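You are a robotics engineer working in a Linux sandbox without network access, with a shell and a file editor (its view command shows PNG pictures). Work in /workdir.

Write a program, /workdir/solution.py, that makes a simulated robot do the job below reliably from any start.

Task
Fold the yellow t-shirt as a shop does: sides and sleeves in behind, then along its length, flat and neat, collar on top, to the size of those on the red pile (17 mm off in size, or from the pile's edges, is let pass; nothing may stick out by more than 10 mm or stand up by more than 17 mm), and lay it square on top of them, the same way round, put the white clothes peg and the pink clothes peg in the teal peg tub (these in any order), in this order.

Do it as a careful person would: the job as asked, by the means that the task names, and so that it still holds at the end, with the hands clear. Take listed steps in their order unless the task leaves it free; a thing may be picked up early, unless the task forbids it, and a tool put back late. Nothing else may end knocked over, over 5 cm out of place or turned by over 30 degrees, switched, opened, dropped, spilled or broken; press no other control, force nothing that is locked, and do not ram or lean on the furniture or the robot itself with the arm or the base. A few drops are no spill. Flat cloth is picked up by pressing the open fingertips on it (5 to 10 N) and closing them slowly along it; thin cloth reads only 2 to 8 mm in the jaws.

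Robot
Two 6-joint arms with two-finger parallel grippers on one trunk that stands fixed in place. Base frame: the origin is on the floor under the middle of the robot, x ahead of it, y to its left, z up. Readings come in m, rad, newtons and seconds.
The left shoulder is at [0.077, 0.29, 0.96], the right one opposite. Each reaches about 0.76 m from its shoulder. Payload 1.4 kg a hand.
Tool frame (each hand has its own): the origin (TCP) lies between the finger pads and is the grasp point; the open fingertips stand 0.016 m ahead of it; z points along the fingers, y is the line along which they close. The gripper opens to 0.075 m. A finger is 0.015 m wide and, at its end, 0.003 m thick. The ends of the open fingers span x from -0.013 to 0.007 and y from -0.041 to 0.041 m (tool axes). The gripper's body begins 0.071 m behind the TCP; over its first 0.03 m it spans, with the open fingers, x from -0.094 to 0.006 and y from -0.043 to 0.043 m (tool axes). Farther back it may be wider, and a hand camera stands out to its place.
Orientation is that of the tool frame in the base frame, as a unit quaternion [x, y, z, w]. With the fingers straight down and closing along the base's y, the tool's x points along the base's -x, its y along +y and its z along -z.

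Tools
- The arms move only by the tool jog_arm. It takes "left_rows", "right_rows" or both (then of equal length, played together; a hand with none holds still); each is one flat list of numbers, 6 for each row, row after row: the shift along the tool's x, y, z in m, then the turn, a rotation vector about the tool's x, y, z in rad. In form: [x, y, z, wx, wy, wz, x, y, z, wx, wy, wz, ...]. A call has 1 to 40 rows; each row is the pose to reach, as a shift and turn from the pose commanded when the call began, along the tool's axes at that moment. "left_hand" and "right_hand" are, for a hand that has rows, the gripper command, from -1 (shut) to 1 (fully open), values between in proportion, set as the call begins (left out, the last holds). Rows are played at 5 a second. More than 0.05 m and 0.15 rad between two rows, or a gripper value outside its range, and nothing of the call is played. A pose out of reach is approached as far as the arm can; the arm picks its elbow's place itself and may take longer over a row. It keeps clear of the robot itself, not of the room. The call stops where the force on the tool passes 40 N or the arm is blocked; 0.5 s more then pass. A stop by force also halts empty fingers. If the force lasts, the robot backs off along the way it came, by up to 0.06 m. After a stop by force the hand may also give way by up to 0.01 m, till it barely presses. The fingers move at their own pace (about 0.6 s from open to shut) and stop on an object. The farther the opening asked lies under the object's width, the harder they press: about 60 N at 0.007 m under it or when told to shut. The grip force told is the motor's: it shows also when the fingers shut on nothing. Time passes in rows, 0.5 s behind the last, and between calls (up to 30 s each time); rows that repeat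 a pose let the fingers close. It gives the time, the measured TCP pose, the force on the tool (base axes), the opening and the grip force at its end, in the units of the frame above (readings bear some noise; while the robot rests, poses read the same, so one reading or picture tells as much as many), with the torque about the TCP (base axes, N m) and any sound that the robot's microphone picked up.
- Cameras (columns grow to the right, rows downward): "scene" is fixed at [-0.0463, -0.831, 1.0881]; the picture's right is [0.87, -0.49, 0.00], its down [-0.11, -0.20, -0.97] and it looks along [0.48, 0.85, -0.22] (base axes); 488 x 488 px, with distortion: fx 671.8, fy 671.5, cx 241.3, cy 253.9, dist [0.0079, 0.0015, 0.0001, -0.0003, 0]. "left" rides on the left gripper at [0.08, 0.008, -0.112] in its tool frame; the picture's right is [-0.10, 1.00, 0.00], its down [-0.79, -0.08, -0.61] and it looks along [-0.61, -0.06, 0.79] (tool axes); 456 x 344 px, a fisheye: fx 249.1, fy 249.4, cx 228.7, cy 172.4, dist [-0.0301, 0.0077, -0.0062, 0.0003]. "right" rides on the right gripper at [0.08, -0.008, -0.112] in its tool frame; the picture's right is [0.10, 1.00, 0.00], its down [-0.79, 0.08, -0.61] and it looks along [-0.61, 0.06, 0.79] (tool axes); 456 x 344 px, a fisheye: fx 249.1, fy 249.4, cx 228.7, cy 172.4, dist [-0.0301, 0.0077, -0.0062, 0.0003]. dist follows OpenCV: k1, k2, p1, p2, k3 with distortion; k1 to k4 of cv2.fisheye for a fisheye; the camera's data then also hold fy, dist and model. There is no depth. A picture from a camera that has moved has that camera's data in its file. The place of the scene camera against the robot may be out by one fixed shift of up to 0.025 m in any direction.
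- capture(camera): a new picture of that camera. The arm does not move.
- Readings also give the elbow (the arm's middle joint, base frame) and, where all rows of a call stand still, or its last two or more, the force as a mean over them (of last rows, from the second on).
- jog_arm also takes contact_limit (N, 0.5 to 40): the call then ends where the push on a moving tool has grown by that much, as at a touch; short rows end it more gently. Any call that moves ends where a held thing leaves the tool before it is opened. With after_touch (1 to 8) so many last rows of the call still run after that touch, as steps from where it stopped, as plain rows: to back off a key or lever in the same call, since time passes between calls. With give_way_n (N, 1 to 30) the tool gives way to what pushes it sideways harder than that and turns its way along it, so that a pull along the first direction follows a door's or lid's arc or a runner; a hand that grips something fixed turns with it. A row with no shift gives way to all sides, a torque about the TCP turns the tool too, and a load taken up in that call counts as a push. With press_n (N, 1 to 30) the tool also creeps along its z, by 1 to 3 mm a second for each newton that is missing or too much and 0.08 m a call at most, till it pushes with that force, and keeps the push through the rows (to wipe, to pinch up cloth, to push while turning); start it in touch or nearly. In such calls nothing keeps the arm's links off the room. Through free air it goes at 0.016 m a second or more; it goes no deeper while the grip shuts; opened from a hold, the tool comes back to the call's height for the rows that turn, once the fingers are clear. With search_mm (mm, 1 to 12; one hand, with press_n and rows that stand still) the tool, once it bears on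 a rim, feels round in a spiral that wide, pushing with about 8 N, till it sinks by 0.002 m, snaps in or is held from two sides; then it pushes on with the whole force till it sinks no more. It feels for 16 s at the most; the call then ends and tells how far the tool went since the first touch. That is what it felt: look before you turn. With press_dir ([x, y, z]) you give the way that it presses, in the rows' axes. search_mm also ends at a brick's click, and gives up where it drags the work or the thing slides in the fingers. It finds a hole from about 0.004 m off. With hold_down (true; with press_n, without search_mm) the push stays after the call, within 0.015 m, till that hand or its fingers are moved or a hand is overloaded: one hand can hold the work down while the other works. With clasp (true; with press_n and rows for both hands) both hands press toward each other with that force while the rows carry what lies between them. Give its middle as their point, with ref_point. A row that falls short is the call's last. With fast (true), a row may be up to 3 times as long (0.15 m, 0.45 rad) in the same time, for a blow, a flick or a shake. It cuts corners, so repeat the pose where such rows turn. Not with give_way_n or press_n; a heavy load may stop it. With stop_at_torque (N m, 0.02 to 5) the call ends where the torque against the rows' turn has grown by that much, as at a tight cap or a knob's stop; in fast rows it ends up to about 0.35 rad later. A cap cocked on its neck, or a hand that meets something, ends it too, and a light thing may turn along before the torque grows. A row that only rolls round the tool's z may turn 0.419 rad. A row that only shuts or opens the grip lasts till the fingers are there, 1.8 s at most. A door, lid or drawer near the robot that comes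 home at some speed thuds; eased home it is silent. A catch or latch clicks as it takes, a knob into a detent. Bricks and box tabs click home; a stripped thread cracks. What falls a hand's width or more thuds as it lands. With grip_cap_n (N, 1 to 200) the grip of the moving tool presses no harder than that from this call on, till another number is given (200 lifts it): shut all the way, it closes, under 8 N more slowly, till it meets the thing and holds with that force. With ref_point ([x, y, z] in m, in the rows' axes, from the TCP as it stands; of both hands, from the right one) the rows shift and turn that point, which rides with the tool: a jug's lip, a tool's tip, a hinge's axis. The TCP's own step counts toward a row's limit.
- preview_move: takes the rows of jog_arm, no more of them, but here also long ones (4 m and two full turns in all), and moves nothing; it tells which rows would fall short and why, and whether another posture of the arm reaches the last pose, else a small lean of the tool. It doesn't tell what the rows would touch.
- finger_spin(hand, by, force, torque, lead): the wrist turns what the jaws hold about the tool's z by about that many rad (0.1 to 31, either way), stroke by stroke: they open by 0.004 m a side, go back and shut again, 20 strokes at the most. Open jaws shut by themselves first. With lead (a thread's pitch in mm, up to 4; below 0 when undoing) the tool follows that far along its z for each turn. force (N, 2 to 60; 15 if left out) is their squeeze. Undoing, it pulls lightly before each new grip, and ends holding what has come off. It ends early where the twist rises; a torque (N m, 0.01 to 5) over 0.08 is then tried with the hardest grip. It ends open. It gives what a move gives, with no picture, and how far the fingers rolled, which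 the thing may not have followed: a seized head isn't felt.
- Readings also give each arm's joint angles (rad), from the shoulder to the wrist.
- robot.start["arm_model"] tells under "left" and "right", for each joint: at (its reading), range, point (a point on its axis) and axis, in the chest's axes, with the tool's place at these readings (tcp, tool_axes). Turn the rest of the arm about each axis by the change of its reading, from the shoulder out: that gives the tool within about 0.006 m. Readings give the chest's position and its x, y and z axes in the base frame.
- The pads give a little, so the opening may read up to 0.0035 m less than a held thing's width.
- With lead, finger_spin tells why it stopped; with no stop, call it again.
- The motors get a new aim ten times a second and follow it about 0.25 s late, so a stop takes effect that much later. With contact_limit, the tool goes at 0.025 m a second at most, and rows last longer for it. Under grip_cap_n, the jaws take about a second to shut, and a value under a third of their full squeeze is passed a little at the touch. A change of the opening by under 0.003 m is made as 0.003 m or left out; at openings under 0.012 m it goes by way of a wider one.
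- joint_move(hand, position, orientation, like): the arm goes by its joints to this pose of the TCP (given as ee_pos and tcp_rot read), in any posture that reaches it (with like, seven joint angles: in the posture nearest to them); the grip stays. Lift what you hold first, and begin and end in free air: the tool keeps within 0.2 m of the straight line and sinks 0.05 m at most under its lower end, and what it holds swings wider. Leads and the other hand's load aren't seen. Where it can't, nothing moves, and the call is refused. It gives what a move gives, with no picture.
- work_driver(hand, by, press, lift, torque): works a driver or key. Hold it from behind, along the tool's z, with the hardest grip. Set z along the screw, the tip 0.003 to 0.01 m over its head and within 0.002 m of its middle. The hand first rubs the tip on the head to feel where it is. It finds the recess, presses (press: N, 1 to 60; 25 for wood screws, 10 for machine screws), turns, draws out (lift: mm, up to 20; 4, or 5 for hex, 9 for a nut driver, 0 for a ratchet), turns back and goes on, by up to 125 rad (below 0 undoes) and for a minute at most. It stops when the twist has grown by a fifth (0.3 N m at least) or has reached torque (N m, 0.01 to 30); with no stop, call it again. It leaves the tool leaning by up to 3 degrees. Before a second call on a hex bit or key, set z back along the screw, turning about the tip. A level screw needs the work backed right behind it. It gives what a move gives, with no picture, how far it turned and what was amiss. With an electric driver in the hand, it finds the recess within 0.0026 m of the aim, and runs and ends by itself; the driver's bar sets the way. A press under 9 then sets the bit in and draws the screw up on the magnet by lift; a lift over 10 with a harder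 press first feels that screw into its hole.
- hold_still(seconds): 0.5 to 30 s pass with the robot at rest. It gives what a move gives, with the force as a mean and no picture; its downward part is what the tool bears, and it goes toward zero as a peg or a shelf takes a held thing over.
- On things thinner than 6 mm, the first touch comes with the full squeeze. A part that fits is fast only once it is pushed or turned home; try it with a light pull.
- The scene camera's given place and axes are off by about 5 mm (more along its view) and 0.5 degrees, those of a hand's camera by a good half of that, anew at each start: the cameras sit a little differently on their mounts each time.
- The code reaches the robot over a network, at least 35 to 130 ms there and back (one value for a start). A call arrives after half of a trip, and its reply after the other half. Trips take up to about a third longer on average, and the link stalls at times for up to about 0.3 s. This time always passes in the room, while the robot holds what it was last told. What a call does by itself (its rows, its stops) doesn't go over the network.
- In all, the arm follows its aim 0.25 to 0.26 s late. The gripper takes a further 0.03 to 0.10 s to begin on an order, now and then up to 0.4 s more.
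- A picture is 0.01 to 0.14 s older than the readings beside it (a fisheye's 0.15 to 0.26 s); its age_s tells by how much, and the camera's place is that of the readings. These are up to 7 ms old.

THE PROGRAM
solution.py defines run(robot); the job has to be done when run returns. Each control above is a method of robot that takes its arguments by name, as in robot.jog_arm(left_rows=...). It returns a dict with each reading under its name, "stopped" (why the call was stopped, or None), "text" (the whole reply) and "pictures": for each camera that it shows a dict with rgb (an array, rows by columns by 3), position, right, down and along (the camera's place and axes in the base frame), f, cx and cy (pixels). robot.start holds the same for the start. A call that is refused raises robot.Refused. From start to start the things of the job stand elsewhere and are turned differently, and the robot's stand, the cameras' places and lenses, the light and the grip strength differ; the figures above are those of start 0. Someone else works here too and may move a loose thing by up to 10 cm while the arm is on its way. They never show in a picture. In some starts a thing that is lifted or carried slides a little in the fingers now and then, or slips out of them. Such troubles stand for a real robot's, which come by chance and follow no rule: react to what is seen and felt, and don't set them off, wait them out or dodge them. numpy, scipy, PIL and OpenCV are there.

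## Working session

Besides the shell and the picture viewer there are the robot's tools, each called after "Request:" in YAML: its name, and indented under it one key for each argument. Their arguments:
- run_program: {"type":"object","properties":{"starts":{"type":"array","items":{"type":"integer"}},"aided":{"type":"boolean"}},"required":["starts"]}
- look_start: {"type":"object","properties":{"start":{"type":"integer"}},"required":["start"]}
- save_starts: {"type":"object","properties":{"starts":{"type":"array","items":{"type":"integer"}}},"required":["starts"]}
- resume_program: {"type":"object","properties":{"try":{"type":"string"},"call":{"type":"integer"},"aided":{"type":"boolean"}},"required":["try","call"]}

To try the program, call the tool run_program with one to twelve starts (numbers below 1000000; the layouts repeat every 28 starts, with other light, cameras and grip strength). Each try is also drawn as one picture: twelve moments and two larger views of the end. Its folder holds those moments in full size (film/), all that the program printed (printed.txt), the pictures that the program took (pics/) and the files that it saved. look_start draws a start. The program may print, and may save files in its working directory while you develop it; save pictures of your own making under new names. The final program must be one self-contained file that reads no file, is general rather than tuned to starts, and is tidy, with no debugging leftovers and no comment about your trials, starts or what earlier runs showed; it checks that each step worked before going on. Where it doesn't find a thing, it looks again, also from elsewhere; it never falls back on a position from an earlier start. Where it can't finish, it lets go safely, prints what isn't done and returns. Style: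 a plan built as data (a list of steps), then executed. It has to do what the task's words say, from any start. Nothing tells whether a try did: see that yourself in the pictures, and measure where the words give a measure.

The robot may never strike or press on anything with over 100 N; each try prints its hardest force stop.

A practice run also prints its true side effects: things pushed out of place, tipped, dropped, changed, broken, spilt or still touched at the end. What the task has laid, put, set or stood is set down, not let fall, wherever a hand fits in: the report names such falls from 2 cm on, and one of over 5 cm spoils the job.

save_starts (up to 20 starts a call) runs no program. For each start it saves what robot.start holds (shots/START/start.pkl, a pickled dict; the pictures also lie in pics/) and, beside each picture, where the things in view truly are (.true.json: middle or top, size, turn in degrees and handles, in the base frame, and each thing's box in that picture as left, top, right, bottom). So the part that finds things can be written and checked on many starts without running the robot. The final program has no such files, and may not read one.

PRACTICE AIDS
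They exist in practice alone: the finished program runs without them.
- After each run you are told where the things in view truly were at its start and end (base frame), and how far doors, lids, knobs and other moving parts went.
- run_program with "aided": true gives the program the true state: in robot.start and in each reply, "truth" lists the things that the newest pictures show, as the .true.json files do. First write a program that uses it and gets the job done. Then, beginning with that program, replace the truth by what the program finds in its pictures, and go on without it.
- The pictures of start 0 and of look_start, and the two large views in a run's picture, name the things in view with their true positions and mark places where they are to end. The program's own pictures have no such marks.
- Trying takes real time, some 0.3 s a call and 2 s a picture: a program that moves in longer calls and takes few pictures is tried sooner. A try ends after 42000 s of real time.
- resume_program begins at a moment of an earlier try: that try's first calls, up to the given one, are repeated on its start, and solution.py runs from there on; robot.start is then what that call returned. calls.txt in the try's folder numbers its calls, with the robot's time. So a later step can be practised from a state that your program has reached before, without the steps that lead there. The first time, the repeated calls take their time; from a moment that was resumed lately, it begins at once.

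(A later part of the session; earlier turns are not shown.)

```bash
cd /workdir && cat src/f_shapes.py src/i_sight.py
```

```text
# ---------------------------------------------------------------- outlines and patterns

class Line:
    """Evenly spaced points along a line, with the normals to its right."""

    def __init__(self, corners, step=0.004):
        corners = np.asarray(corners, float)
        along = np.r_[0, np.cumsum(norm(np.diff(corners, axis=0)))]
        marks = np.linspace(0, along[-1], max(int(along[-1] / step), 1) + 1)
        knots = np.array([np.interp(marks, along, column) for column in corners.T]).T
        self.points, self.normals = (knots[1:] + knots[:-1]) / 2, unit(np.diff(knots, axis=0))[:, ::-1] * [1, -1]

    def __add__(self, other):
        joined = copy.copy(self)
        joined.points, joined.normals = np.r_[self.points, other.points], np.r_[self.normals, other.normals]
        return joined

    def widened(self, by):
        return self.points + by * self.normals


class Frame:
    """Where a pattern lies on the table, or many such places at once."""

    def __init__(self, origin, turn):
        self.origin, self.turn = np.asarray(origin, float), turn
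        self.across, self.up = self.axes = np.array([heading(turn).T, heading(turn + np.pi / 2).T])

    def __call__(self, *local):
        local = np.squeeze(local)
        return self.origin + local[..., :1] * self.across + local[..., 1:] * self.up

    def __getitem__(self, index):
        return Frame(self.origin[index], self.turn[index])

    def local(self, places):
        return (places - self.origin) @ self.axes.T


class Outline:
    """The rim of the largest patch of a mask."""

    def __init__(self, mask, grid):
        contours = cv2.findContours(mask.astype(np.uint8), cv2.RETR_EXTERNAL, cv2.CHAIN_APPROX_NONE)[0]
        contour = max(contours, key=cv2.contourArea)
        self.grid, self.area = grid, cv2.contourArea(contour) * grid.cell**2
        self.mask = cv2.drawContours(np.zeros(mask.shape, np.uint8), [contour], 0, 1, -1)
        rim = ndimage.gaussian_filter1d(grid.places(contour[:, 0]), 0.002 / grid.cell, axis=0, mode="wrap")
        line = Line(np.r_[rim, rim[:1]], 0.002)
        self.normals = unit(ndimage.gaussian_filter1d(line.normals, 1.5, axis=0, mode="wrap"))
        self.points = line.points + self.normals * grid.cell / 2
        self.centre = centroid(self.points)
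        self.tree = cKDTree(np.c_[self.points, 0.008 * self.normals])

    def misses(self, pattern, frame):
        """For each point of the placed pattern, how far off the rim is in place and direction, and its index."""
        return self.tree.query(np.c_[frame(pattern.points), 0.008 * pattern.normals @ frame.axes])

    def agreement(self, pattern, frame, tolerance=0.005):
        return np.exp(-0.5 * (self.misses(pattern, frame)[0] / tolerance)**2).mean()

    def refine(self, pattern, frame, reach=0.015):
        for scale in np.geomspace(reach, 0.004, 8):
            misses, nearest = self.misses(pattern, frame)
            points, normals = frame(pattern.points), pattern.normals @ frame.axes
            pivot = points.mean(0)
            rows = np.c_[normals, (left_of((points - pivot).T).T * normals).sum(1)]
            weighted = rows.T / (1 + (misses / scale)**2)**2
            step = np.linalg.solve(weighted @ rows + np.diag([0.3, 0.3, 0.003]),
                                   weighted @ ((self.points[nearest] - points) * normals).sum(1))
            frame = Frame(pivot + step[:2] + rot_z(step[2])[:2, :2] @ (frame.origin - pivot), frame.turn + step[2])
        return frame

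    def find(self, pattern, count=8):
        """The frames in which the pattern fits best, best first."""
        points, normals, peaks = self.points[::2], self.normals[::2], []
        pivot = pattern.points.mean(0)
        for turn in np.arange(0, 2 * np.pi, 0.1):
            frame = Frame((0, 0), turn)
            i, j = np.nonzero(normals @ (pattern.normals @ frame.axes).T > 0.95)
            votes, xs, ys = np.histogram2d(*(points[i] - frame(pattern.points - pivot)[j] - self.centre).T,
                                           np.arange(-0.4, 0.4, 0.008))
            votes = cv2.GaussianBlur(votes, (0, 0), 1)
            x, y = np.unravel_index(votes.argmax(), votes.shape)
            peaks.append((votes.max(), Frame(self.centre + [xs[x] + 0.004, ys[y] + 0.004] - frame(pivot), turn)))
        frames = [self.refine(pattern, frame) for _, frame in sorted(peaks, key=lambda peak: -peak[0])[:count]]
        return sorted(frames, key=lambda frame: -self.agreement(pattern, frame))


def mirrored(corners):
    return [(-x, y) for x, y in corners[::-1]]


def both_sides(corners):
    return {1: Line(corners), -1: Line(mirrored(corners))}


# The flat shirt: x runs across it and y up from the middle of its hem.
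HALF_BODY, ARMPIT, NECK_PEAK = 0.159, 0.258, (0.051, 0.437)
SHOULDER_END, CUFF = (0.137, 0.394), [(0.195, 0.240), (0.240, 0.311)]
HALF_COLLAR = [(0.075, 0.421), (0.060, 0.427), NECK_PEAK, (0.036, 0.429), (0.02, 0.425), (0.0, 0.423)]
COLLAR = Line(HALF_COLLAR + mirrored(HALF_COLLAR))
SLOPES = both_sides([SHOULDER_END, HALF_COLLAR[0]])
SLEEVES = both_sides([(HALF_BODY, ARMPIT), *CUFF, (0.21, 0.343), (0.173, 0.373), SHOULDER_END])
SIDES = both_sides([(HALF_BODY, 0.0), (HALF_BODY, ARMPIT - 0.02)])
HEMS = both_sides([(0.0, 0.0), (HALF_BODY, 0.0)])
YOKE = COLLAR + SLOPES[1] + SLOPES[-1]
BODY = YOKE + SIDES[1] + SIDES[-1] + HEMS[1] + HEMS[-1]


class Packet:
    """The rectangle that a folded shirt fills, from its outline and roughly its turn."""

    def __init__(self, outline, turn):
        for _ in range(4):
            askew = wrap(angle_of(outline.normals.T) - turn, np.pi / 2)
            straight = (abs(askew) < 0.25) & (Frame(outline.centre, turn).local(outline.points)[:, 1] < 0.07)
            turn += askew[straight].sum() / (straight.sum() + 1)
        frame = Frame(outline.centre, turn)
        x, y = frame.local(outline.points).T
        left, right = (np.median(x[(abs(y) < 0.06) & (side * x > 0)]) for side in (-1, 1))
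        fold, top = np.median(y[(abs(x) < 0.05) & (y < 0)]), (y[x < 0].max() + y[x > 0].max()) / 2
        self.frame = Frame(frame((left + right) / 2, (fold + top) / 2), turn)
        self.size = np.array([right - left, top - fold])


# ---------------------------------------------------------------- seeing the shirt

FLANKS = {side: SLOPES[side] + SLEEVES[side] + SIDES[side] for side in (1, -1)}
WHOLE_SHIRT = BODY + SLEEVES[1] + SLEEVES[-1]


class Grip:
    """Where the inner finger stands on the cloth, the direction in which the outer one closes, and its leeway."""

    def __init__(self, place, closing, twist):
        self.place, self.closing, self.twist = place, closing, twist


class Sight:
    """The shirt from above: its outline, and where the print on its chest shows."""

    def __init__(self, outline, colours):
        self.outline = outline
        inside = ndimage.binary_erosion(outline.mask, iterations=4)
        self.print = outline.grid.all_places()[ndimage.binary_opening(colours.print & inside)]

    def face_up(self, frame):
        return (norm(self.print - frame(0.0, 0.283)) < 0.08).sum() * self.outline.grid.cell**2 > 3e-4

    def pose(self):
        """The frame in which the flat shirt explains most of the outline."""
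        frames = [frame for pattern in (BODY, *FLANKS.values()) for frame in self.outline.find(pattern, 5)]
        return max(frames, key=lambda frame: self.shows(WHOLE_SHIRT, frame))

    def shows(self, pattern, frame):
        return self.outline.agreement(pattern, frame, 0.008)

    def edge_grip(self, index, twist, depth=0.026):
        """A grip across the rim at one of its points."""
        points = self.outline.points
        along = points[(index + 7) % len(points)] - points[index - 7]
        inward = left_of(unit(along))
        return Grip(points[index] + depth * inward, angle_of(inward), twist)

    def grip_near(self, place, twist):
        return self.edge_grip(norm(self.outline.points - place).argmin(), twist)

    def grip_far_from(self, place):
        return self.edge_grip(norm(self.outline.points - place).argmax(), 0.7, 0.03)


class Eyes:
    """Looks for the shirt where it is expected, and farther afield till all of it is seen."""

    def __init__(self, rig, scene):
        self.rig, self.scene = rig, scene

    def look(self, height=0.005):
        centre, views = self.scene.shirt.mean(0), []
        places = np.vstack([centre + (self.scene.shirt[k::1 + k] - centre) * share
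                            for k, share in enumerate((1.0, 0.75, 0.5, 0.25))])
        for _ in range(5):
            size = norm(places - places.mean(0)).max()
            views += self.rig.look_at(self.rig.by_distance(places.mean(0))[0], places, 1 + min(int(size / 0.11), 3))
            grid = Grid(centre, 0.45, 0.0015)
            image, seen = top_view(views, grid, height)
            colours, everywhere = Colours(image), grid.all_places()
            on_table = self.scene.on_table(everywhere)
            mask = ndimage.binary_opening(colours.shirt & seen & on_table, iterations=2)
            if mask.sum() * grid.cell**2 < 0.004:
                places = everywhere[on_table][::2001]
                continue
            outline = Outline(mask, grid)
            whole = np.r_[outline.points, everywhere[::10, ::10][outline.mask[::10, ::10] > 0]]
            cut = whole[~grid.sample(ndimage.binary_erosion(seen, iterations=5), whole)]
            if not len(cut):
                self.scene.shirt = (outline.points + 0.03 * outline.normals)[::10]
                return Sight(outline, colours)
            places, centre = disc(cut[len(cut) // 2], 0.1), outline.centre
        raise Trouble("the yellow shirt is not to be seen")
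```

```bash
cd /workdir && cat src/j_spread.py src/k_fold.py
```

```text
# ---------------------------------------------------------------- spreading the shirt

ALONG, MOST_LAYS = np.pi / 2, 16


class Lay:
    """A way to hang the shirt up and draw it out over the table, along the x of a frame.

    In that frame, `hands` tells where each hand ends and `cloth` what the shirt then covers. The steps that follow
    need `pinches` (hand, place, closing, twist), `reaches` (hand, place) and `room` (places).
    """

    def __init__(self, hands, cloth, pinches, reaches=(), room=()):
        self.hands, self.rim = {side: np.array(p) for side, p in hands.items()}, Line(cloth + cloth[:1], 0.045)
        self.pinches, self.reaches, self.room = pinches, reaches, [*room, np.subtract(min(cloth), (0.06, 0.0))]
        self.cloth = np.r_[cloth, self.rim.points]
        self.depth = np.mean([p[0] for p in self.hands.values()]) - min(cloth)[0]
        self.travel = np.array([self.depth + 0.06, 0.0])

    def frames(self, scene, arms):
        """The best places on the table for it, best first."""
        spots = scene.spots(0.0125, np.arange(0, 2 * np.pi, 0.08))
        cost = np.zeros(len(spots.turn))
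        for place in self.cloth:
            cost = np.maximum(cost, worry(scene.room(spots(place)) - 0.025, 0.008))
            spots, cost = spots[cost < 30], cost[cost < 30]
        cost += sum(worry(scene.room(spots(place))) for place in self.room)
        cost += sum(worry(arms[side].spare_reach(spots(place), 0.03) - 0.03) for side, place in self.reaches)
        for side, end in self.hands.items():
            for place, height in ((spots(end), 0.0), (spots(end - self.travel), self.depth)):
                cost += worry(arms[side].spare_reach(place, height) - 0.03, 0.01) + worry(TRUNK[0].gap(place) - 0.07)
                cost += worry(scene.things["others"].gap(place) - 0.06)
        for side, place, closing, twist in self.pinches:
            cost += worry(arms[side].spare_pinch(spots(place), spots.turn + closing, twist) - 0.01)
        if len(self.hands) == 2:
            gap = spots(self.hands["left"]) - spots(self.hands["right"])
            cost += worry(gap[:, 1] - 0.1)
        for _ in range(5 if len(cost) else 0):
            frame = spots[cost.argmin()]
            cost[(norm(spots.origin - frame.origin) < 0.03) & (abs(wrap(spots.turn - frame.turn)) < 0.13)] = np.inf
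            yield frame

    def ways(self, grips, frame):
        taken = np.array([grip.place for grip in grips.values()])
        ends = np.array([frame(self.hands[arm.side]) for arm in grips])
        starts = ends - self.travel @ frame.axes
        for i, arm in enumerate(grips):
            starts += unit(arm.base[:2] - starts[i]) * max(0.015 - arm.spare_reach(starts[i], self.depth + 0.03), 0)
        turn = wrap(angle_of(ends[0] - ends[-1]) - angle_of(taken[0] - taken[-1]))
        twist, stations = 0.4 if len(grips) == 2 else 9.0, {}
        for (arm, grip), start, end in zip(grips.items(), starts, ends):
            offsets = grip.place - taken.mean(0), rot_z(-turn)[:2, :2] @ (start - starts.mean(0))
            rows = [station(grip.place, height, grip.closing, grip.twist) for height in (-0.003, 0.05)]
            for share, height in ((0.25, 0.65 * self.depth), (0.6, self.depth + 0.03), (1.0, self.depth + 0.03)):
                place = (1 - share) * taken.mean(0) + share * starts.mean(0)
                place += rot_z(share * turn)[:2, :2] @ ((1 - share) * offsets[0] + share * offsets[1])
                rows.append(station(place, height, grip.closing + share * turn, twist))
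            stations[arm] = rows + [station(place, height, grip.closing + turn, twist) for place, height in
                                    ((start, self.depth - 0.03), (end - 0.12 * frame.across, 0.06),
                                     (end - 0.04 * frame.across, 0.028), (end, 0.012))]
        return ways_through(stations, np.array([25, 48, 48, 48, 30, 40, 22, 11]) / 1000)


def one_hand_lay(side, takes_held_end, takes_far_end):
    cloth = [(0.0, 0.0), (-0.15, 0.04), (-0.3, 0.08), (-0.45, 0.08), (-0.51, 0.0), (-0.45, -0.08), (-0.3, -0.08),
             (-0.15, -0.04)]
    return Lay({side: (0.0, 0.0)}, cloth, [(takes_held_end, (-0.02, 0.0), 0.0, 1.0)]
               + [(takes_far_end, (-0.47, y), 0.0, 0.7) for y in (-0.06, 0.06)])


def diagonal_lay(span):
    cloth = [(0.0, 0.0), (-0.13, 0.02), (-0.22, 0.07), (-0.28, 0.15), (-0.3, 0.25), (-0.295, 0.38), (0.0, span)]
    return Lay({"right": (0.0, 0.0), "left": (0.0, span)}, cloth,
               [("right", (-0.28, 0.23), 0.0, 0.7), ("right", (-0.14, 0.03), 1.0, 0.7), ("left", (0.0, span), 0.0, 2.0)])


def side_lay(shoulder, hem, *needs):
    cloth = [(shoulder[0] + 0.01, 0.4), (0.05, 0.437), (-0.05, 0.437), (-0.137, 0.394), (-0.24, 0.311), (-0.159, 0.0),
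             (hem[0] + 0.01, 0.0)]
    return Lay({"right": shoulder, "left": hem}, cloth, *needs)


FOLD_POINTS = {"right": (-0.1, 0.393), "left": (-0.1, 0.012)}
BEFORE_FOLDING = [(side, place, ALONG, 0.4) for side, place in FOLD_POINTS.items()]
FOLDING_LAY = side_lay((0.1, 0.393), (0.1, 0.012),
                       [("left", (-0.226, 0.313), 0.6, 0.5), ("left", (-0.147, 0.014), 0.0, 0.9),
                        ("right", (0.08, 0.4), 0.9, 0.4)], [("right", (0.08, 0.14))], [(-0.17, 0.47)])


class Spreader:
    """Hangs the shirt up and lays it out, again and again, till it lies flat and face up."""

    def __init__(self, rig, scene, hands, eyes):
        self.rig, self.scene, self.hands, self.eyes = rig, scene, hands, eyes
        self.laid = None

    def hang(self, grips, lay):
        """Does one lay; False if the arms cannot reach."""
        if min(arm.spare_pinch(grip.place, 0.0, 2.0) for arm, grip in grips.items()) < -0.05:
            return False
        for frame in lay.frames(self.scene, {arm.side: arm for arm in self.rig.arms}):
            course = self.hands.plan([lay.ways(grips, frame)])
            if course:
                if self.hands.pinch(course):
                    self.laid = frame if self.hands.follow(course) else None
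                    self.hands.set_down(course, -1, 0.03)
                    self.scene.shirt = frame(lay.rim.widened(0.04))
                return True
        return False

    def moves(self, sight, frame, drawn):
        """What could be done next, the most promising first: a name, the grips and the lay."""
        left, right = self.rig.arms
        sides = [side for side in ((1, -1) if sight.face_up(frame) else (-1, 1))
                 if max(sight.shows(FLANKS[side], frame), sight.shows(BODY, frame)) > 0.6]
        for (x, y), side in itertools.product(((0.13, 0.398), (0.09, 0.415), (0.055, 0.43)), sides):
            grips = {right: sight.grip_near(frame(side * x, y), 0.4), left: sight.grip_near(frame(side * 0.19, -0.04), 0.8)}
            yield "side", grips, side_lay((0.125, np.hypot(HALF_BODY - x, y) - 0.012), (0.149, 0.01), BEFORE_FOLDING)
        for side in sides:
            yield "end", {left: sight.grip_near(frame(side * CUFF[1][0], CUFF[1][1]), 0.7)}, one_hand_lay("left", "right", "left")
        if self.laid and drawn in ("any", "end"):
            far = sight.grip_far_from(self.laid.origin)
            ends = sorted([far, sight.grip_far_from(far.place)], key=lambda grip: grip.place[1])
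            span = norm(ends[0].place - ends[1].place)
            if drawn == "end" and span > 0.4:
                yield "ends", {right: ends[0], left: ends[1]}, diagonal_lay(span)
            takers = ("left", "right") if self.is_hem(sight, far) else ("right", "left")
            yield "end", {left: far}, one_hand_lay("left", *takers)
        for arm in self.rig.arms:
            for grip in (sight.grip_far_from(sight.outline.centre), sight.grip_near(arm.base[:2] + (0.35, 0.0), 1.0)):
                yield "any", {arm: grip}, one_hand_lay(arm.side, "left", "left")

    def spread(self):
        drawn = None
        for _ in range(MOST_LAYS):
            sight = self.eyes.look()
            frame = sight.pose()
            if drawn == "side" and sight.face_up(frame) and sight.shows(FLANKS[-1] + HEMS[-1] + COLLAR, frame) > 0.7:
                return sight, frame
            drawn = next((name for name, grips, lay in self.moves(sight, frame, drawn) if self.hang(grips, lay)), None)
            if drawn is None:
                raise Trouble("the shirt is out of reach")
        raise Trouble("the shirt could not be spread out")


# ---------------------------------------------------------------- folding

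STRIP_WIDTH, PINCH_DEPTH = 0.183, 0.018


def rolled_over(grip, goal, rise):
    """Stations that turn pinched cloth over, on a low arc."""
    across = angle_of(grip.place - goal)
    askew = wrap(grip.closing - across, np.pi)
    return [(*(grip.place + (goal - grip.place) * share), height, across + askew * (1 - 2 * share), grip.twist, 0)
            for share, height in ((0, -0.003), (0.03, 0.015), (0.3, rise), (0.7, rise), (1, 0.02))]


class Strip:
    """The shirt with both sides folded in: its frame, at the middle of the hem, and its sides along its length."""

    def __init__(self, outline, frame):
        for _ in range(2):
            x, y = frame.local(outline.points).T
            facing = (outline.normals @ frame.axes.T)[:, 0]
            lines = [np.polyfit(y[on], x[on], 1) for on in ((side * facing > 0.7) & (abs(y - 0.2) < 0.18)
                                                            for side in (-1, 1))]
            slant, middle = np.mean(lines, 0)
            frame = Frame(frame(middle, np.median(y[(abs(x - middle) < 0.07) & (y < 0.2)])), frame.turn - slant)
        self.frame, self.points = frame, frame.local(outline.points)
        self.widths = np.polyval(lines[1] - lines[0], [0.0, 0.4])
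        self.length = self.points[:, 1].max()
        self.bulge = abs(self.points[:, 0]).max() - self.widths.mean() / 2


class Folder:
    """Folds the spread shirt."""

    def __init__(self, rig, scene, hands, eyes, spreader):
        self.rig, self.scene, self.hands, self.eyes, self.spreader = rig, scene, hands, eyes, spreader
        self.sight = self.frame = self.strip = self.packet = None

    def move(self, options):
        """Pinches the cloth, takes it along the first of the ways that can be followed, and lets go."""
        course = self.hands.plan(options)
        if course is None:
            return None
        if not self.hands.pinch(course):
            raise Trouble("the fingers did not get hold of the shirt")
        held = self.hands.follow(course)
        self.hands.set_down(course, -1, 0.016)
        if not held:
            raise Trouble("the shirt slipped out of the fingers")
        return course

    def spread(self):
        self.sight, self.frame = self.spreader.spread()

    def fold_first_side(self):
        """Hangs the shirt by the line of the fold and lays it face down, the side on top."""
        grips, points = {}, self.frame.local(self.sight.outline.points)
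        for arm in self.rig.arms:
            x = FOLD_POINTS[arm.side][0]
            edge = (arm.sign * points[abs(points[:, 0] - x) < 0.003, 1]).min()
            grips[arm] = Grip(self.frame(x, arm.sign * (edge + PINCH_DEPTH)), self.frame.turn + arm.sign * ALONG, 0.3)
        if not self.spreader.hang(grips, FOLDING_LAY):
            raise Trouble("the line of the first fold is out of reach")
        self.sight = self.eyes.look()
        open_half = COLLAR + FLANKS[-1] + HEMS[-1]
        self.frame = self.sight.outline.find(open_half)[0]
        if self.sight.shows(open_half, self.frame) < 0.6 or self.sight.face_up(self.frame):
            raise Trouble("the first side is not folded neatly")

    def fold_second_side(self):
        """Turns the other side over by the sleeve's tip and the hem's corner."""
        frame, (left, right) = self.frame, self.rig.arms
        points = frame.local(self.sight.outline.points)
        edge = points[(points[:, 0] > 0.05) & (abs(points[:, 1] - 0.2) < 0.17)]
        first_fold = np.polyfit(edge[:, 1], edge[:, 0], 1)

        def roll(place, askew, twist, rise):
            mirror = np.polyval(first_fold, place[1]) - STRIP_WIDTH - 0.0135
            return rolled_over(Grip(frame(place), frame.turn + askew, twist), frame(2 * mirror - place[0], place[1]), rise)

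        tip = points[(points @ (-1.0, 0.1)).argmax()] + (0.014, 0.0)
        corner = roll(points[points.sum(1).argmin()] + (0.012, 0.014), 0.0, 0.3, 0.035)
        if not self.move([ways_through({left: corner, right: roll(tip, -0.6, 0.2, 0.07)}, 0.02)], 0.038):
            for stations in self.order([corner, roll(tip, 0.8, 0.3, 0.07)]):
                if not self.move([ways_through({left: stations}, 0.02)], 0.038):
                    raise Trouble("the second side is out of reach")
        self.scene.shirt = frame(list(itertools.product(np.linspace(-0.14, 0.13, 6), np.linspace(-0.03, 0.47, 10))))
        self.strip = Strip(self.eyes.look(0.008).outline, frame)
        if abs(self.strip.widths - FOLDED[0]).max() > 0.03 or self.strip.bulge > 0.025:
            raise Trouble("the second side is not folded neatly")

    def collar_ways(self, near, far, tow):
        strip, frame, stations = self.strip, self.strip.frame, {}
        for arm, side in ((near, 1), (far, -1)):
            x = side * (strip.widths[1] / 2 - 0.014)
            top = strip.points[abs(strip.points[:, 0] - x) < 0.004, 1].max() - 0.013
            stations[arm] = [(*frame(x - side * slack, y), height, frame.turn + ALONG - 0.7 * side * askew, 0.25, 0)
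                             for slack, y, height, askew in (
                                 (0, top, -0.003, 1), (0, top + 0.015, 0.02, 1), (0.003, top + tow, 0.055, 1),
                                 (0.003, top + tow - 0.03, 0.08, 0.6), (0.003, tow + 0.255, 0.09, -0.4),
                                 (0.003, tow + 0.12, 0.075, -1), (0.003, tow + 0.045, 0.028, -1))]
        return ways_through(stations, 0.025)

    def fold_length(self):
        """Draws the strip straight by its shoulders and turns them over onto the hem."""
        frame = self.strip.frame
        options = (self.collar_ways(*arms, tow) for arms in itertools.permutations(self.rig.arms[::-1])
                   for tow in (0.06, 0.09, 0.12, 0.15, 0.18) if arms[0].spare_reach(frame(0.08, tow + 0.045), 0.03) > 0.02)
        course = self.move(options, 0.042)
        if not course:
            raise Trouble("the shoulders are out of reach")
        self.measure(course.ways[0].places[-1, :2] + 0.07 * frame.up - 0.08 * frame.across, frame.turn + np.pi, 0.0)

    def measure(self, place, turn, height):
        self.scene.shirt = disc(place, 0.19)
        self.sight = self.eyes.look(height + 0.015)
        self.packet = Packet(self.sight.outline, turn)
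        if abs(self.packet.size - FOLDED).max() > 0.04:
            raise Trouble("the folded shirt is not of the pile's size")
```

```bash
cd /workdir && cat src/g_scene.py src/l_stack.py src/m_pegs.py src/y_plan.py
```

```text
# ---------------------------------------------------------------- the things on the table

PEGS = ("white peg", "pink peg")
SIZES = {"white peg": (0.07, 0.021, 0.016), "pink peg": (0.07, 0.021, 0.016), "tub": (0.11, 0.075, 0.04)}
FOLDED, PILE_HEIGHT = np.array([0.189, 0.229]), 0.042


def long_axis(outline):
    m = cv2.moments(np.float32(outline) * 1000)
    return np.arctan2(2 * m["mu11"], m["mu20"] - m["mu02"]) / 2


def shared_outline(views, grid, height, colour):
    """The outline, at this height, of what has the colour in every view that sees it."""
    mask, seen = True, False
    for view in views:
        image, quality = rectify(view, grid, height)
        mask, seen = mask & (colour(Colours(image)) | (quality <= 0)), seen | (quality > 0)
    mask = ndimage.binary_opening(mask & seen, iterations=2)
    if mask.sum() * grid.cell**2 < 0.002:
        raise Trouble("a thing is not where it was seen before")
    return Outline(mask, grid)


class Scene:
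    """Where the things lie, and where the table is free."""

    def __init__(self, rig):
        self.rig, self.survey = rig, Survey(rig)
        self.things = {}
        self.pile = self.shirt = None

    def explore(self):
        self.survey.run()
        self.map_table()
        self.find_pile()
        for name in SIZES:
            self.locate(name)

    def map_table(self):
        """Finds the shirt, and beyond it where the table's other things begin."""
        grid = Grid((0.45, 0.25), 0.75, 0.01)
        places = grid.all_places()[self.survey.margin(grid.all_places()) > 0.03]
        counts = np.zeros((len(places), 3))
        for view in self.survey.views:
            colours = Colours(view.image())
            masks = np.dstack([view.clear(), colours.table, colours.shirt]) & view.clear()[..., None]
            at = np.clip(view.pixels(on_plane(places, 0.0)), 0, [455, 343]).astype(int)
            counts += masks[at[:, 1], at[:, 0]]
        seen, bare, yellow = counts.T
        shirt = (yellow > 0.5 * seen) & (yellow > 3)
        if not shirt.any():
            raise Trouble("the yellow shirt is not in sight")
        table = Frame(np.median(places[shirt], axis=0), self.survey.table[0])
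        self.shirt = disc(table.origin, 0.17)
        along = table.local(places)[:, 1]
        taken = np.sort(np.r_[along[(bare < 0.3 * seen) & (along > 0.3) & (places[:, 0] > 0.22)], [0.7] * 9])
        self.things["others"] = Block(table(0.0, taken[8] + 0.49), table.turn, (1.0, 0.5), TABLE + 0.3)
        for arm, columns in self.rig.outlooks.items():
            clear = (self.things["others"].gap(bodies(arm.base, columns[0])[3]) - BALLS).min(1) > 0.02
            self.rig.outlooks[arm] = [column[clear] for column in columns]

    def find_pile(self):
        place = self.survey.places["pile"]
        for arm in self.rig.by_distance(place):
            views = self.rig.look_round(arm, disc(place, 0.17), 3)
            outline = shared_outline(views, Grid(place, 0.2, 0.001), 0.025, lambda colours: colours.things["pile"])
            collar = outline.find(COLLAR)[0]
            if outline.agreement(COLLAR, collar, 0.003) > 0.75:
                self.pile = Frame(Packet(outline, collar.turn).frame.origin, collar.turn)
                self.things["pile"] = Block(self.pile.origin, collar.turn, FOLDED / 2, TABLE + PILE_HEIGHT)
                return
        raise Trouble("the collar of the red pile is not to be seen")

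    def sightings(self, name, place):
        for radius in (0.07, 0.3):
            for arm in self.rig.by_distance(place):
                for view in self.rig.look_round(arm, disc(place, radius), 3):
                    outline = find_landmarks(view, Colours(view.image()), 0.6).get(name)
                    if outline is not None and self.on_table(centroid(outline)):
                        yield outline

    def locate(self, name):
        """Looks for a peg or the tub, first where it last was, till it is seen from close by."""
        for _ in range(4):
            last = self.survey.places[name]
            outline = next(self.sightings(name, last), None)
            if outline is None:
                break
            place = self.survey.places[name] = centroid(outline)
            if norm(place - last) < 0.03:
                size = np.array(SIZES[name])
                self.things[name] = Block(place, long_axis(outline), size[:2] / 2, TABLE + size[2])
                return self.things[name]
        raise Trouble(f"the {name} is not to be seen")

    def on_table(self, places):
        return (self.survey.margin(places) > -0.02) & (self.things["others"].gap(places) > -0.02)

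    def blocks(self, *but):
        return [block for name, block in self.things.items() if name not in but]

    def room(self, places, *but):
        """How far these places are from the table's edges, the robot and the things."""
        return np.min([self.survey.margin(places)] + [block.gap(places) for block in self.blocks(*but) + TRUNK[:1]], 0)

    def spots(self, step, turns):
        """Frames all over the table."""
        places = Grid((0.45, 0.1), 0.65, step).all_places().reshape(-1, 2)
        places = places[self.on_table(places)]
        return Frame(np.repeat(places, len(turns), 0), np.tile(turns, len(places)))


# ---------------------------------------------------------------- onto the pile

PACKET_RIM = FOLDED / 2 * list(itertools.product((-1, 0, 1), repeat=2))


class Stacker:
    """Brings the folded shirt within reach of both hands and lays it on the pile."""

    def __init__(self, rig, scene, hands, eyes, folder):
        self.rig, self.scene, self.hands, self.eyes, self.folder = rig, scene, hands, eyes, folder

    def slides(self):
        """Ways to draw the packet along by its right side: straight, then round a pivot, then straight again."""
        scene, (left, right), start = self.scene, self.rig.arms, self.folder.packet.frame
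        before, pivot_x, pivot_y, turn, after = np.array(list(itertools.product(
            (0.0, 0.03, 0.06), (-0.09, -0.06, -0.03), (-0.04, -0.07, -0.1, -0.13, -0.16), np.arange(0, -2.1, -0.15),
            np.arange(0, 0.31, 0.02)))).T
        pivot = np.c_[pivot_x, pivot_y]
        centre = start(np.c_[pivot_x + before, pivot_y])
        path = [Frame(Frame(centre, start.turn + share * turn)(-pivot), start.turn + share * turn)
                for share in np.linspace(0, 1, 6)]
        path.append(Frame(path[-1](np.c_[after, 0 * after]), path[-1].turn))
        cost = worry(np.min([scene.room(frames(p)) for frames in path[2:] for p in PACKET_RIM], 0) - 0.012, 0.008)
        cost += 0.2 * abs(turn) + 2 * (before + after) + 4 * abs(turn * (pivot_y + 0.13))
        cost += worry(scene.room(path[-1](0.135, 0.045)), 0.01)
        for arm in self.rig.arms:
            cost += worry(arm.spare_pinch(path[-1](-0.082 * arm.sign, 0.045), path[-1].turn, 0.2))
        grip = (self.folder.packet.size[0] / 2 - 0.012, -0.015)
        for best in np.argsort(cost)[:60:10]:
            stations = [(*start(grip), height, start.turn + np.pi, 0.15, 0) for height in (-0.003, 0.015)]
            for frames, height, lean in zip(path, (0.02, 0.025, 0.025, 0.025, 0.025, 0.02, 0.012), np.linspace(0, 0.9, 7)):
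                stations.append((*frames[best](grip), height, frames.turn[best] + np.pi, 0.15, lean))
            yield ways_through({left: stations}, 0.018)

    def carries(self):
        """Ways to lift the packet by its sides and unroll it over the pile, the best hold first."""
        packet, pile = self.folder.packet, self.scene.pile
        turn = packet.frame.turn + wrap(pile.turn - packet.frame.turn)
        for holds in ((0.045, 0.045), (0.02, 0.045), (0.045, 0.02), (0.0, 0.045), (0.02, 0.02), (-0.03, 0.06)):
            stations, hang = {}, np.mean(holds) + packet.size[1] / 2
            for arm, y in zip(self.rig.arms, holds):
                x, inward = -arm.sign * (packet.size[0] / 2 - 0.012), np.pi * (arm.sign < 0)
                held = x + arm.sign * 0.016
                lift = ((x, y, -0.003, 0), (held, y, 0.02, 0), (held, y - 0.04, 0.12, 0.2), (held, y - 0.1, hang + 0.04, 0.4),
                        (held, y - 0.1, hang + 0.09, 0.4))
                lay = ((-hang - 0.015, hang + 0.05, 0.4), (-hang - 0.005, hang + 0.008, 0.5), (-0.53 * hang, 0.67 * hang, 0.7),
                       (-0.01, 0.038, 0.9), (0.003, 0.013, 1.0))
                stations[arm] = [(*packet.frame(u, v), h, packet.frame.turn + inward, 0.2, lean) for u, v, h, lean in lift]
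                stations[arm] += [(*pile(held, y + v), PILE_HEIGHT + h, turn + inward, 0.2, lean) for v, h, lean in lay]
            if all(arm.spare_pinch(np.array(rows[0][:2]), rows[0][3], 0.4) > -0.04
                   and arm.spare_reach(np.array(rows[-1][:2]), 0.05) > -0.03 for arm, rows in stations.items()):
                yield ways_through(stations, np.array([15, 25, 25, 25, 22, 7, 20, 20, 12]) / 1000)

    def bring_near(self):
        folder = self.folder
        for _ in range(3):
            if self.hands.plan(self.carries()):
                return
            course = folder.move(self.slides(), 0.05, 0.0025, 0.02)
            if not course:
                break
            way = course.ways[0]
            folder.measure(way.places[-1, :2] + 0.075 * heading(way.closing[-1]), way.closing[-1] - np.pi, 0.0)
        raise Trouble("the folded shirt cannot be carried to the pile")

    def stack(self):
        folder, pile = self.folder, self.scene.pile
        if not folder.move(self.carries(), 0.05, 0.0025, 0.02):
            raise Trouble("the pile is out of reach")
        folder.measure(pile.origin, pile.turn, PILE_HEIGHT)


# ---------------------------------------------------------------- the pegs

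class Pegs:
    """Moves the clothes pegs out of the shirt's way, and later into their tub."""

    def __init__(self, rig, scene, hands):
        self.rig, self.scene, self.hands = rig, scene, hands

    @staticmethod
    def ways(arm, peg, place, turn, height):
        closing = peg.turn + np.pi / 2
        swing = arm.bearing(place) - arm.bearing(peg.centre)
        final = closing + swing + wrap(turn - peg.turn - swing, np.pi)
        stops = ((peg.centre, 0.0, closing, 0.06), (peg.centre, 0.08, closing, 0.3), (place, 0.08, final, 0.15),
                 (place, height, final, 0.1))
        return ways_through({arm: [station(*stop, tilt=0.4) for stop in stops]}, np.array([0.02, 0.035, 0.013]))

    def shift(self, name, options, may_lower=lambda view: True):
        """Takes the peg along the first of the ways that can be followed; True if it was set down at its end."""
        hands = self.hands
        course = hands.plan(options, 0.0, name)
        if course is None:
            raise Trouble(f"the {name} is out of reach")
        if not hands.pinch(course, 0.006, 0.045, 0.0):
            return False
        arm, places = course.arms[0], course.ways[0].places
        overhead = np.flatnonzero(norm(places[:, :2] - places[-1, :2]) < 0.001)[0]
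        arrived = hands.follow(course, overhead) and may_lower(self.rig.snap(arm)) and hands.follow(course)
        if not arrived and arm.width > HOLDS_CLOTH:
            hands.advance(course, HOLD_ROW)
        self.scene.survey.places[name] = arm.pose()[0][:2]
        hands.let_go([arm], max(arm.width, 0.014) + 0.012)
        return arrived

    def intrusion(self, places):
        """How far these places lie within the part of the table that the shirt needs."""
        along = left_of(heading(self.scene.survey.table[0]))
        return (places - self.scene.pile.origin) @ along

    def parking(self, name, peg):
        """Ways to free spots beside the pile or the tub."""
        scene = self.scene
        spots = scene.spots(0.01, np.arange(0, np.pi, 0.2))
        spots = spots[(self.intrusion(spots.origin) < 0.2) & (scene.survey.margin(spots.origin) > 0.03)]
        rim = ((-0.04, 0), (0.04, 0), (0, -0.035), (0, 0.035), (0, 0), *itertools.product((-0.03, 0.03), (-0.015, 0.015)))
        room = np.min([scene.room(spots(x, y), name) for x, y in rim], 0)
        cost = worry(-self.intrusion(spots.origin), 0.04) + worry(room - 0.012, 0.008)
        for arm in self.rig.by_distance(scene.things["tub"].centre):
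            reach = arm.spare_pinch(spots.origin, spots.turn + np.pi / 2, 0.0)
            costs = np.where((room > 0.004) & (reach > 0), cost + worry(reach - 0.02, 0.01), np.inf)
            for _ in range(4):
                if np.isfinite(costs).any():
                    spot = spots[costs.argmin()]
                    costs[(norm(spots.origin - spot.origin) < 0.03) & (abs(spots.turn - spot.turn) < 0.7)] = np.inf
                    yield self.ways(arm, peg, spot.origin, spot.turn, 0.002)

    def clear_away(self, name):
        """Lays the peg down where the shirt will not sweep over it."""
        moved = False
        for _ in range(5):
            peg = self.scene.locate(name)
            if self.intrusion(peg.centre) < (0.1 if moved else 0.0):
                return
            moved = self.shift(name, self.parking(name, peg))
        raise Trouble(f"the {name} could not be moved aside")

    def contents(self, tub):
        """Where in the tub the pegs that it holds are seen."""
        grid = Grid(tub.centre, 0.07, 0.001)
        view = next(self.rig.look_round(self.rig.by_distance(tub.centre)[0], disc(tub.centre, 0.07), 1))
        colours, places = Colours(rectify(view, grid, 0.015)[0]), grid.all_places()
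        found = {name: places[colours.in_tub[name] & (tub.gap(places) < -0.004)] for name in PEGS}
        return {name: seen.mean(0) for name, seen in found.items() if len(seen) > 150}

    def into_tub(self, peg, tub, contents):
        """Ways into the emptier half of the tub, the deepest first."""
        inside = Frame(tub.centre, tub.turn)
        half = inside(0.0, -np.copysign(0.01, sum(inside.local(place)[1] for place in contents.values())))
        for height in (0.01, 0.02, 0.035, 0.05):
            for arm in self.rig.by_distance(tub.centre):
                nearer = inside(np.clip(inside.local(arm.base[:2]), [-0.012, -0.008], [0.012, 0.008]))
                for place in (half, nearer):
                    yield self.ways(arm, peg, place, tub.turn, height)

    def tub_is_below(self, view):
        tub = self.scene.things["tub"]
        around = on_plane(disc(tub.centre, 0.06), 0.03)
        at = np.clip(view.pixels(around[tub.gap(around[:, :2]) < 0]), 0, [455, 343]).astype(int)[:, ::-1]
        seen = clear_pixels(view.arm.side, False)[tuple(at.T)]
        return seen.sum() < 8 or Colours(view.image()).table[tuple(at[seen].T)].mean() < 0.3

    def put_in_tub(self, name):
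        for _ in range(6):
            tub = self.scene.locate("tub")
            contents = self.contents(tub)
            if name in contents:
                del self.scene.things[name]
                return
            self.shift(name, self.into_tub(self.scene.locate(name), tub, contents), self.tub_is_below)
        raise Trouble(f"the {name} could not be put into the tub")


# ---------------------------------------------------------------- the plan

MOST_FRESH_STARTS = 4


class Step:
    """One step of the plan. If it fails and `again` names an earlier step, the plan goes on from there."""

    def __init__(self, name, action, *arguments, again=None):
        self.name, self.action, self.arguments, self.again = name, action, arguments, again


def make_plan(rig):
    scene = Scene(rig)
    hands, eyes = Hands(rig, scene), Eyes(rig, scene)
    pegs = Pegs(rig, scene, hands)
    folder = Folder(rig, scene, hands, eyes, Spreader(rig, scene, hands, eyes))
    stacker = Stacker(rig, scene, hands, eyes, folder)
    spread = "spread the shirt"
    return [Step("find the things", scene.explore),
            *(Step(f"move the {peg} aside", pegs.clear_away, peg) for peg in PEGS),
            Step(spread, folder.spread),
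            Step("fold in the first side", folder.fold_first_side, again=spread),
            Step("fold in the second side", folder.fold_second_side, again=spread),
            Step("fold it along its length", folder.fold_length, again=spread),
            Step("bring it near the pile", stacker.bring_near, again=spread),
            Step("lay it on the pile", stacker.stack, again=spread),
            *(Step(f"put the {peg} in the tub", pegs.put_in_tub, peg) for peg in PEGS)]


def execute(plan):
    """Does the steps in their order; gives those that are not done."""
    names, index, fresh_starts = [step.name for step in plan], 0, 0
    while index < len(plan):
        step = plan[index]
        try:
            step.action(*step.arguments)
            index += 1
        except Trouble as trouble:
            print(f"{step.name}: {trouble}")
            if step.again is None or fresh_starts == MOST_FRESH_STARTS:
                break
            index, fresh_starts = names.index(step.again), fresh_starts + 1
    return names[index:]


def run(robot):
    rig = Rig(robot)
    left_undone = execute(make_plan(rig))
    for arm in rig.arms:
        rig.rest(arm)
    print("Not done: " + ", ".join(left_undone) if left_undone else "Done.")
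```

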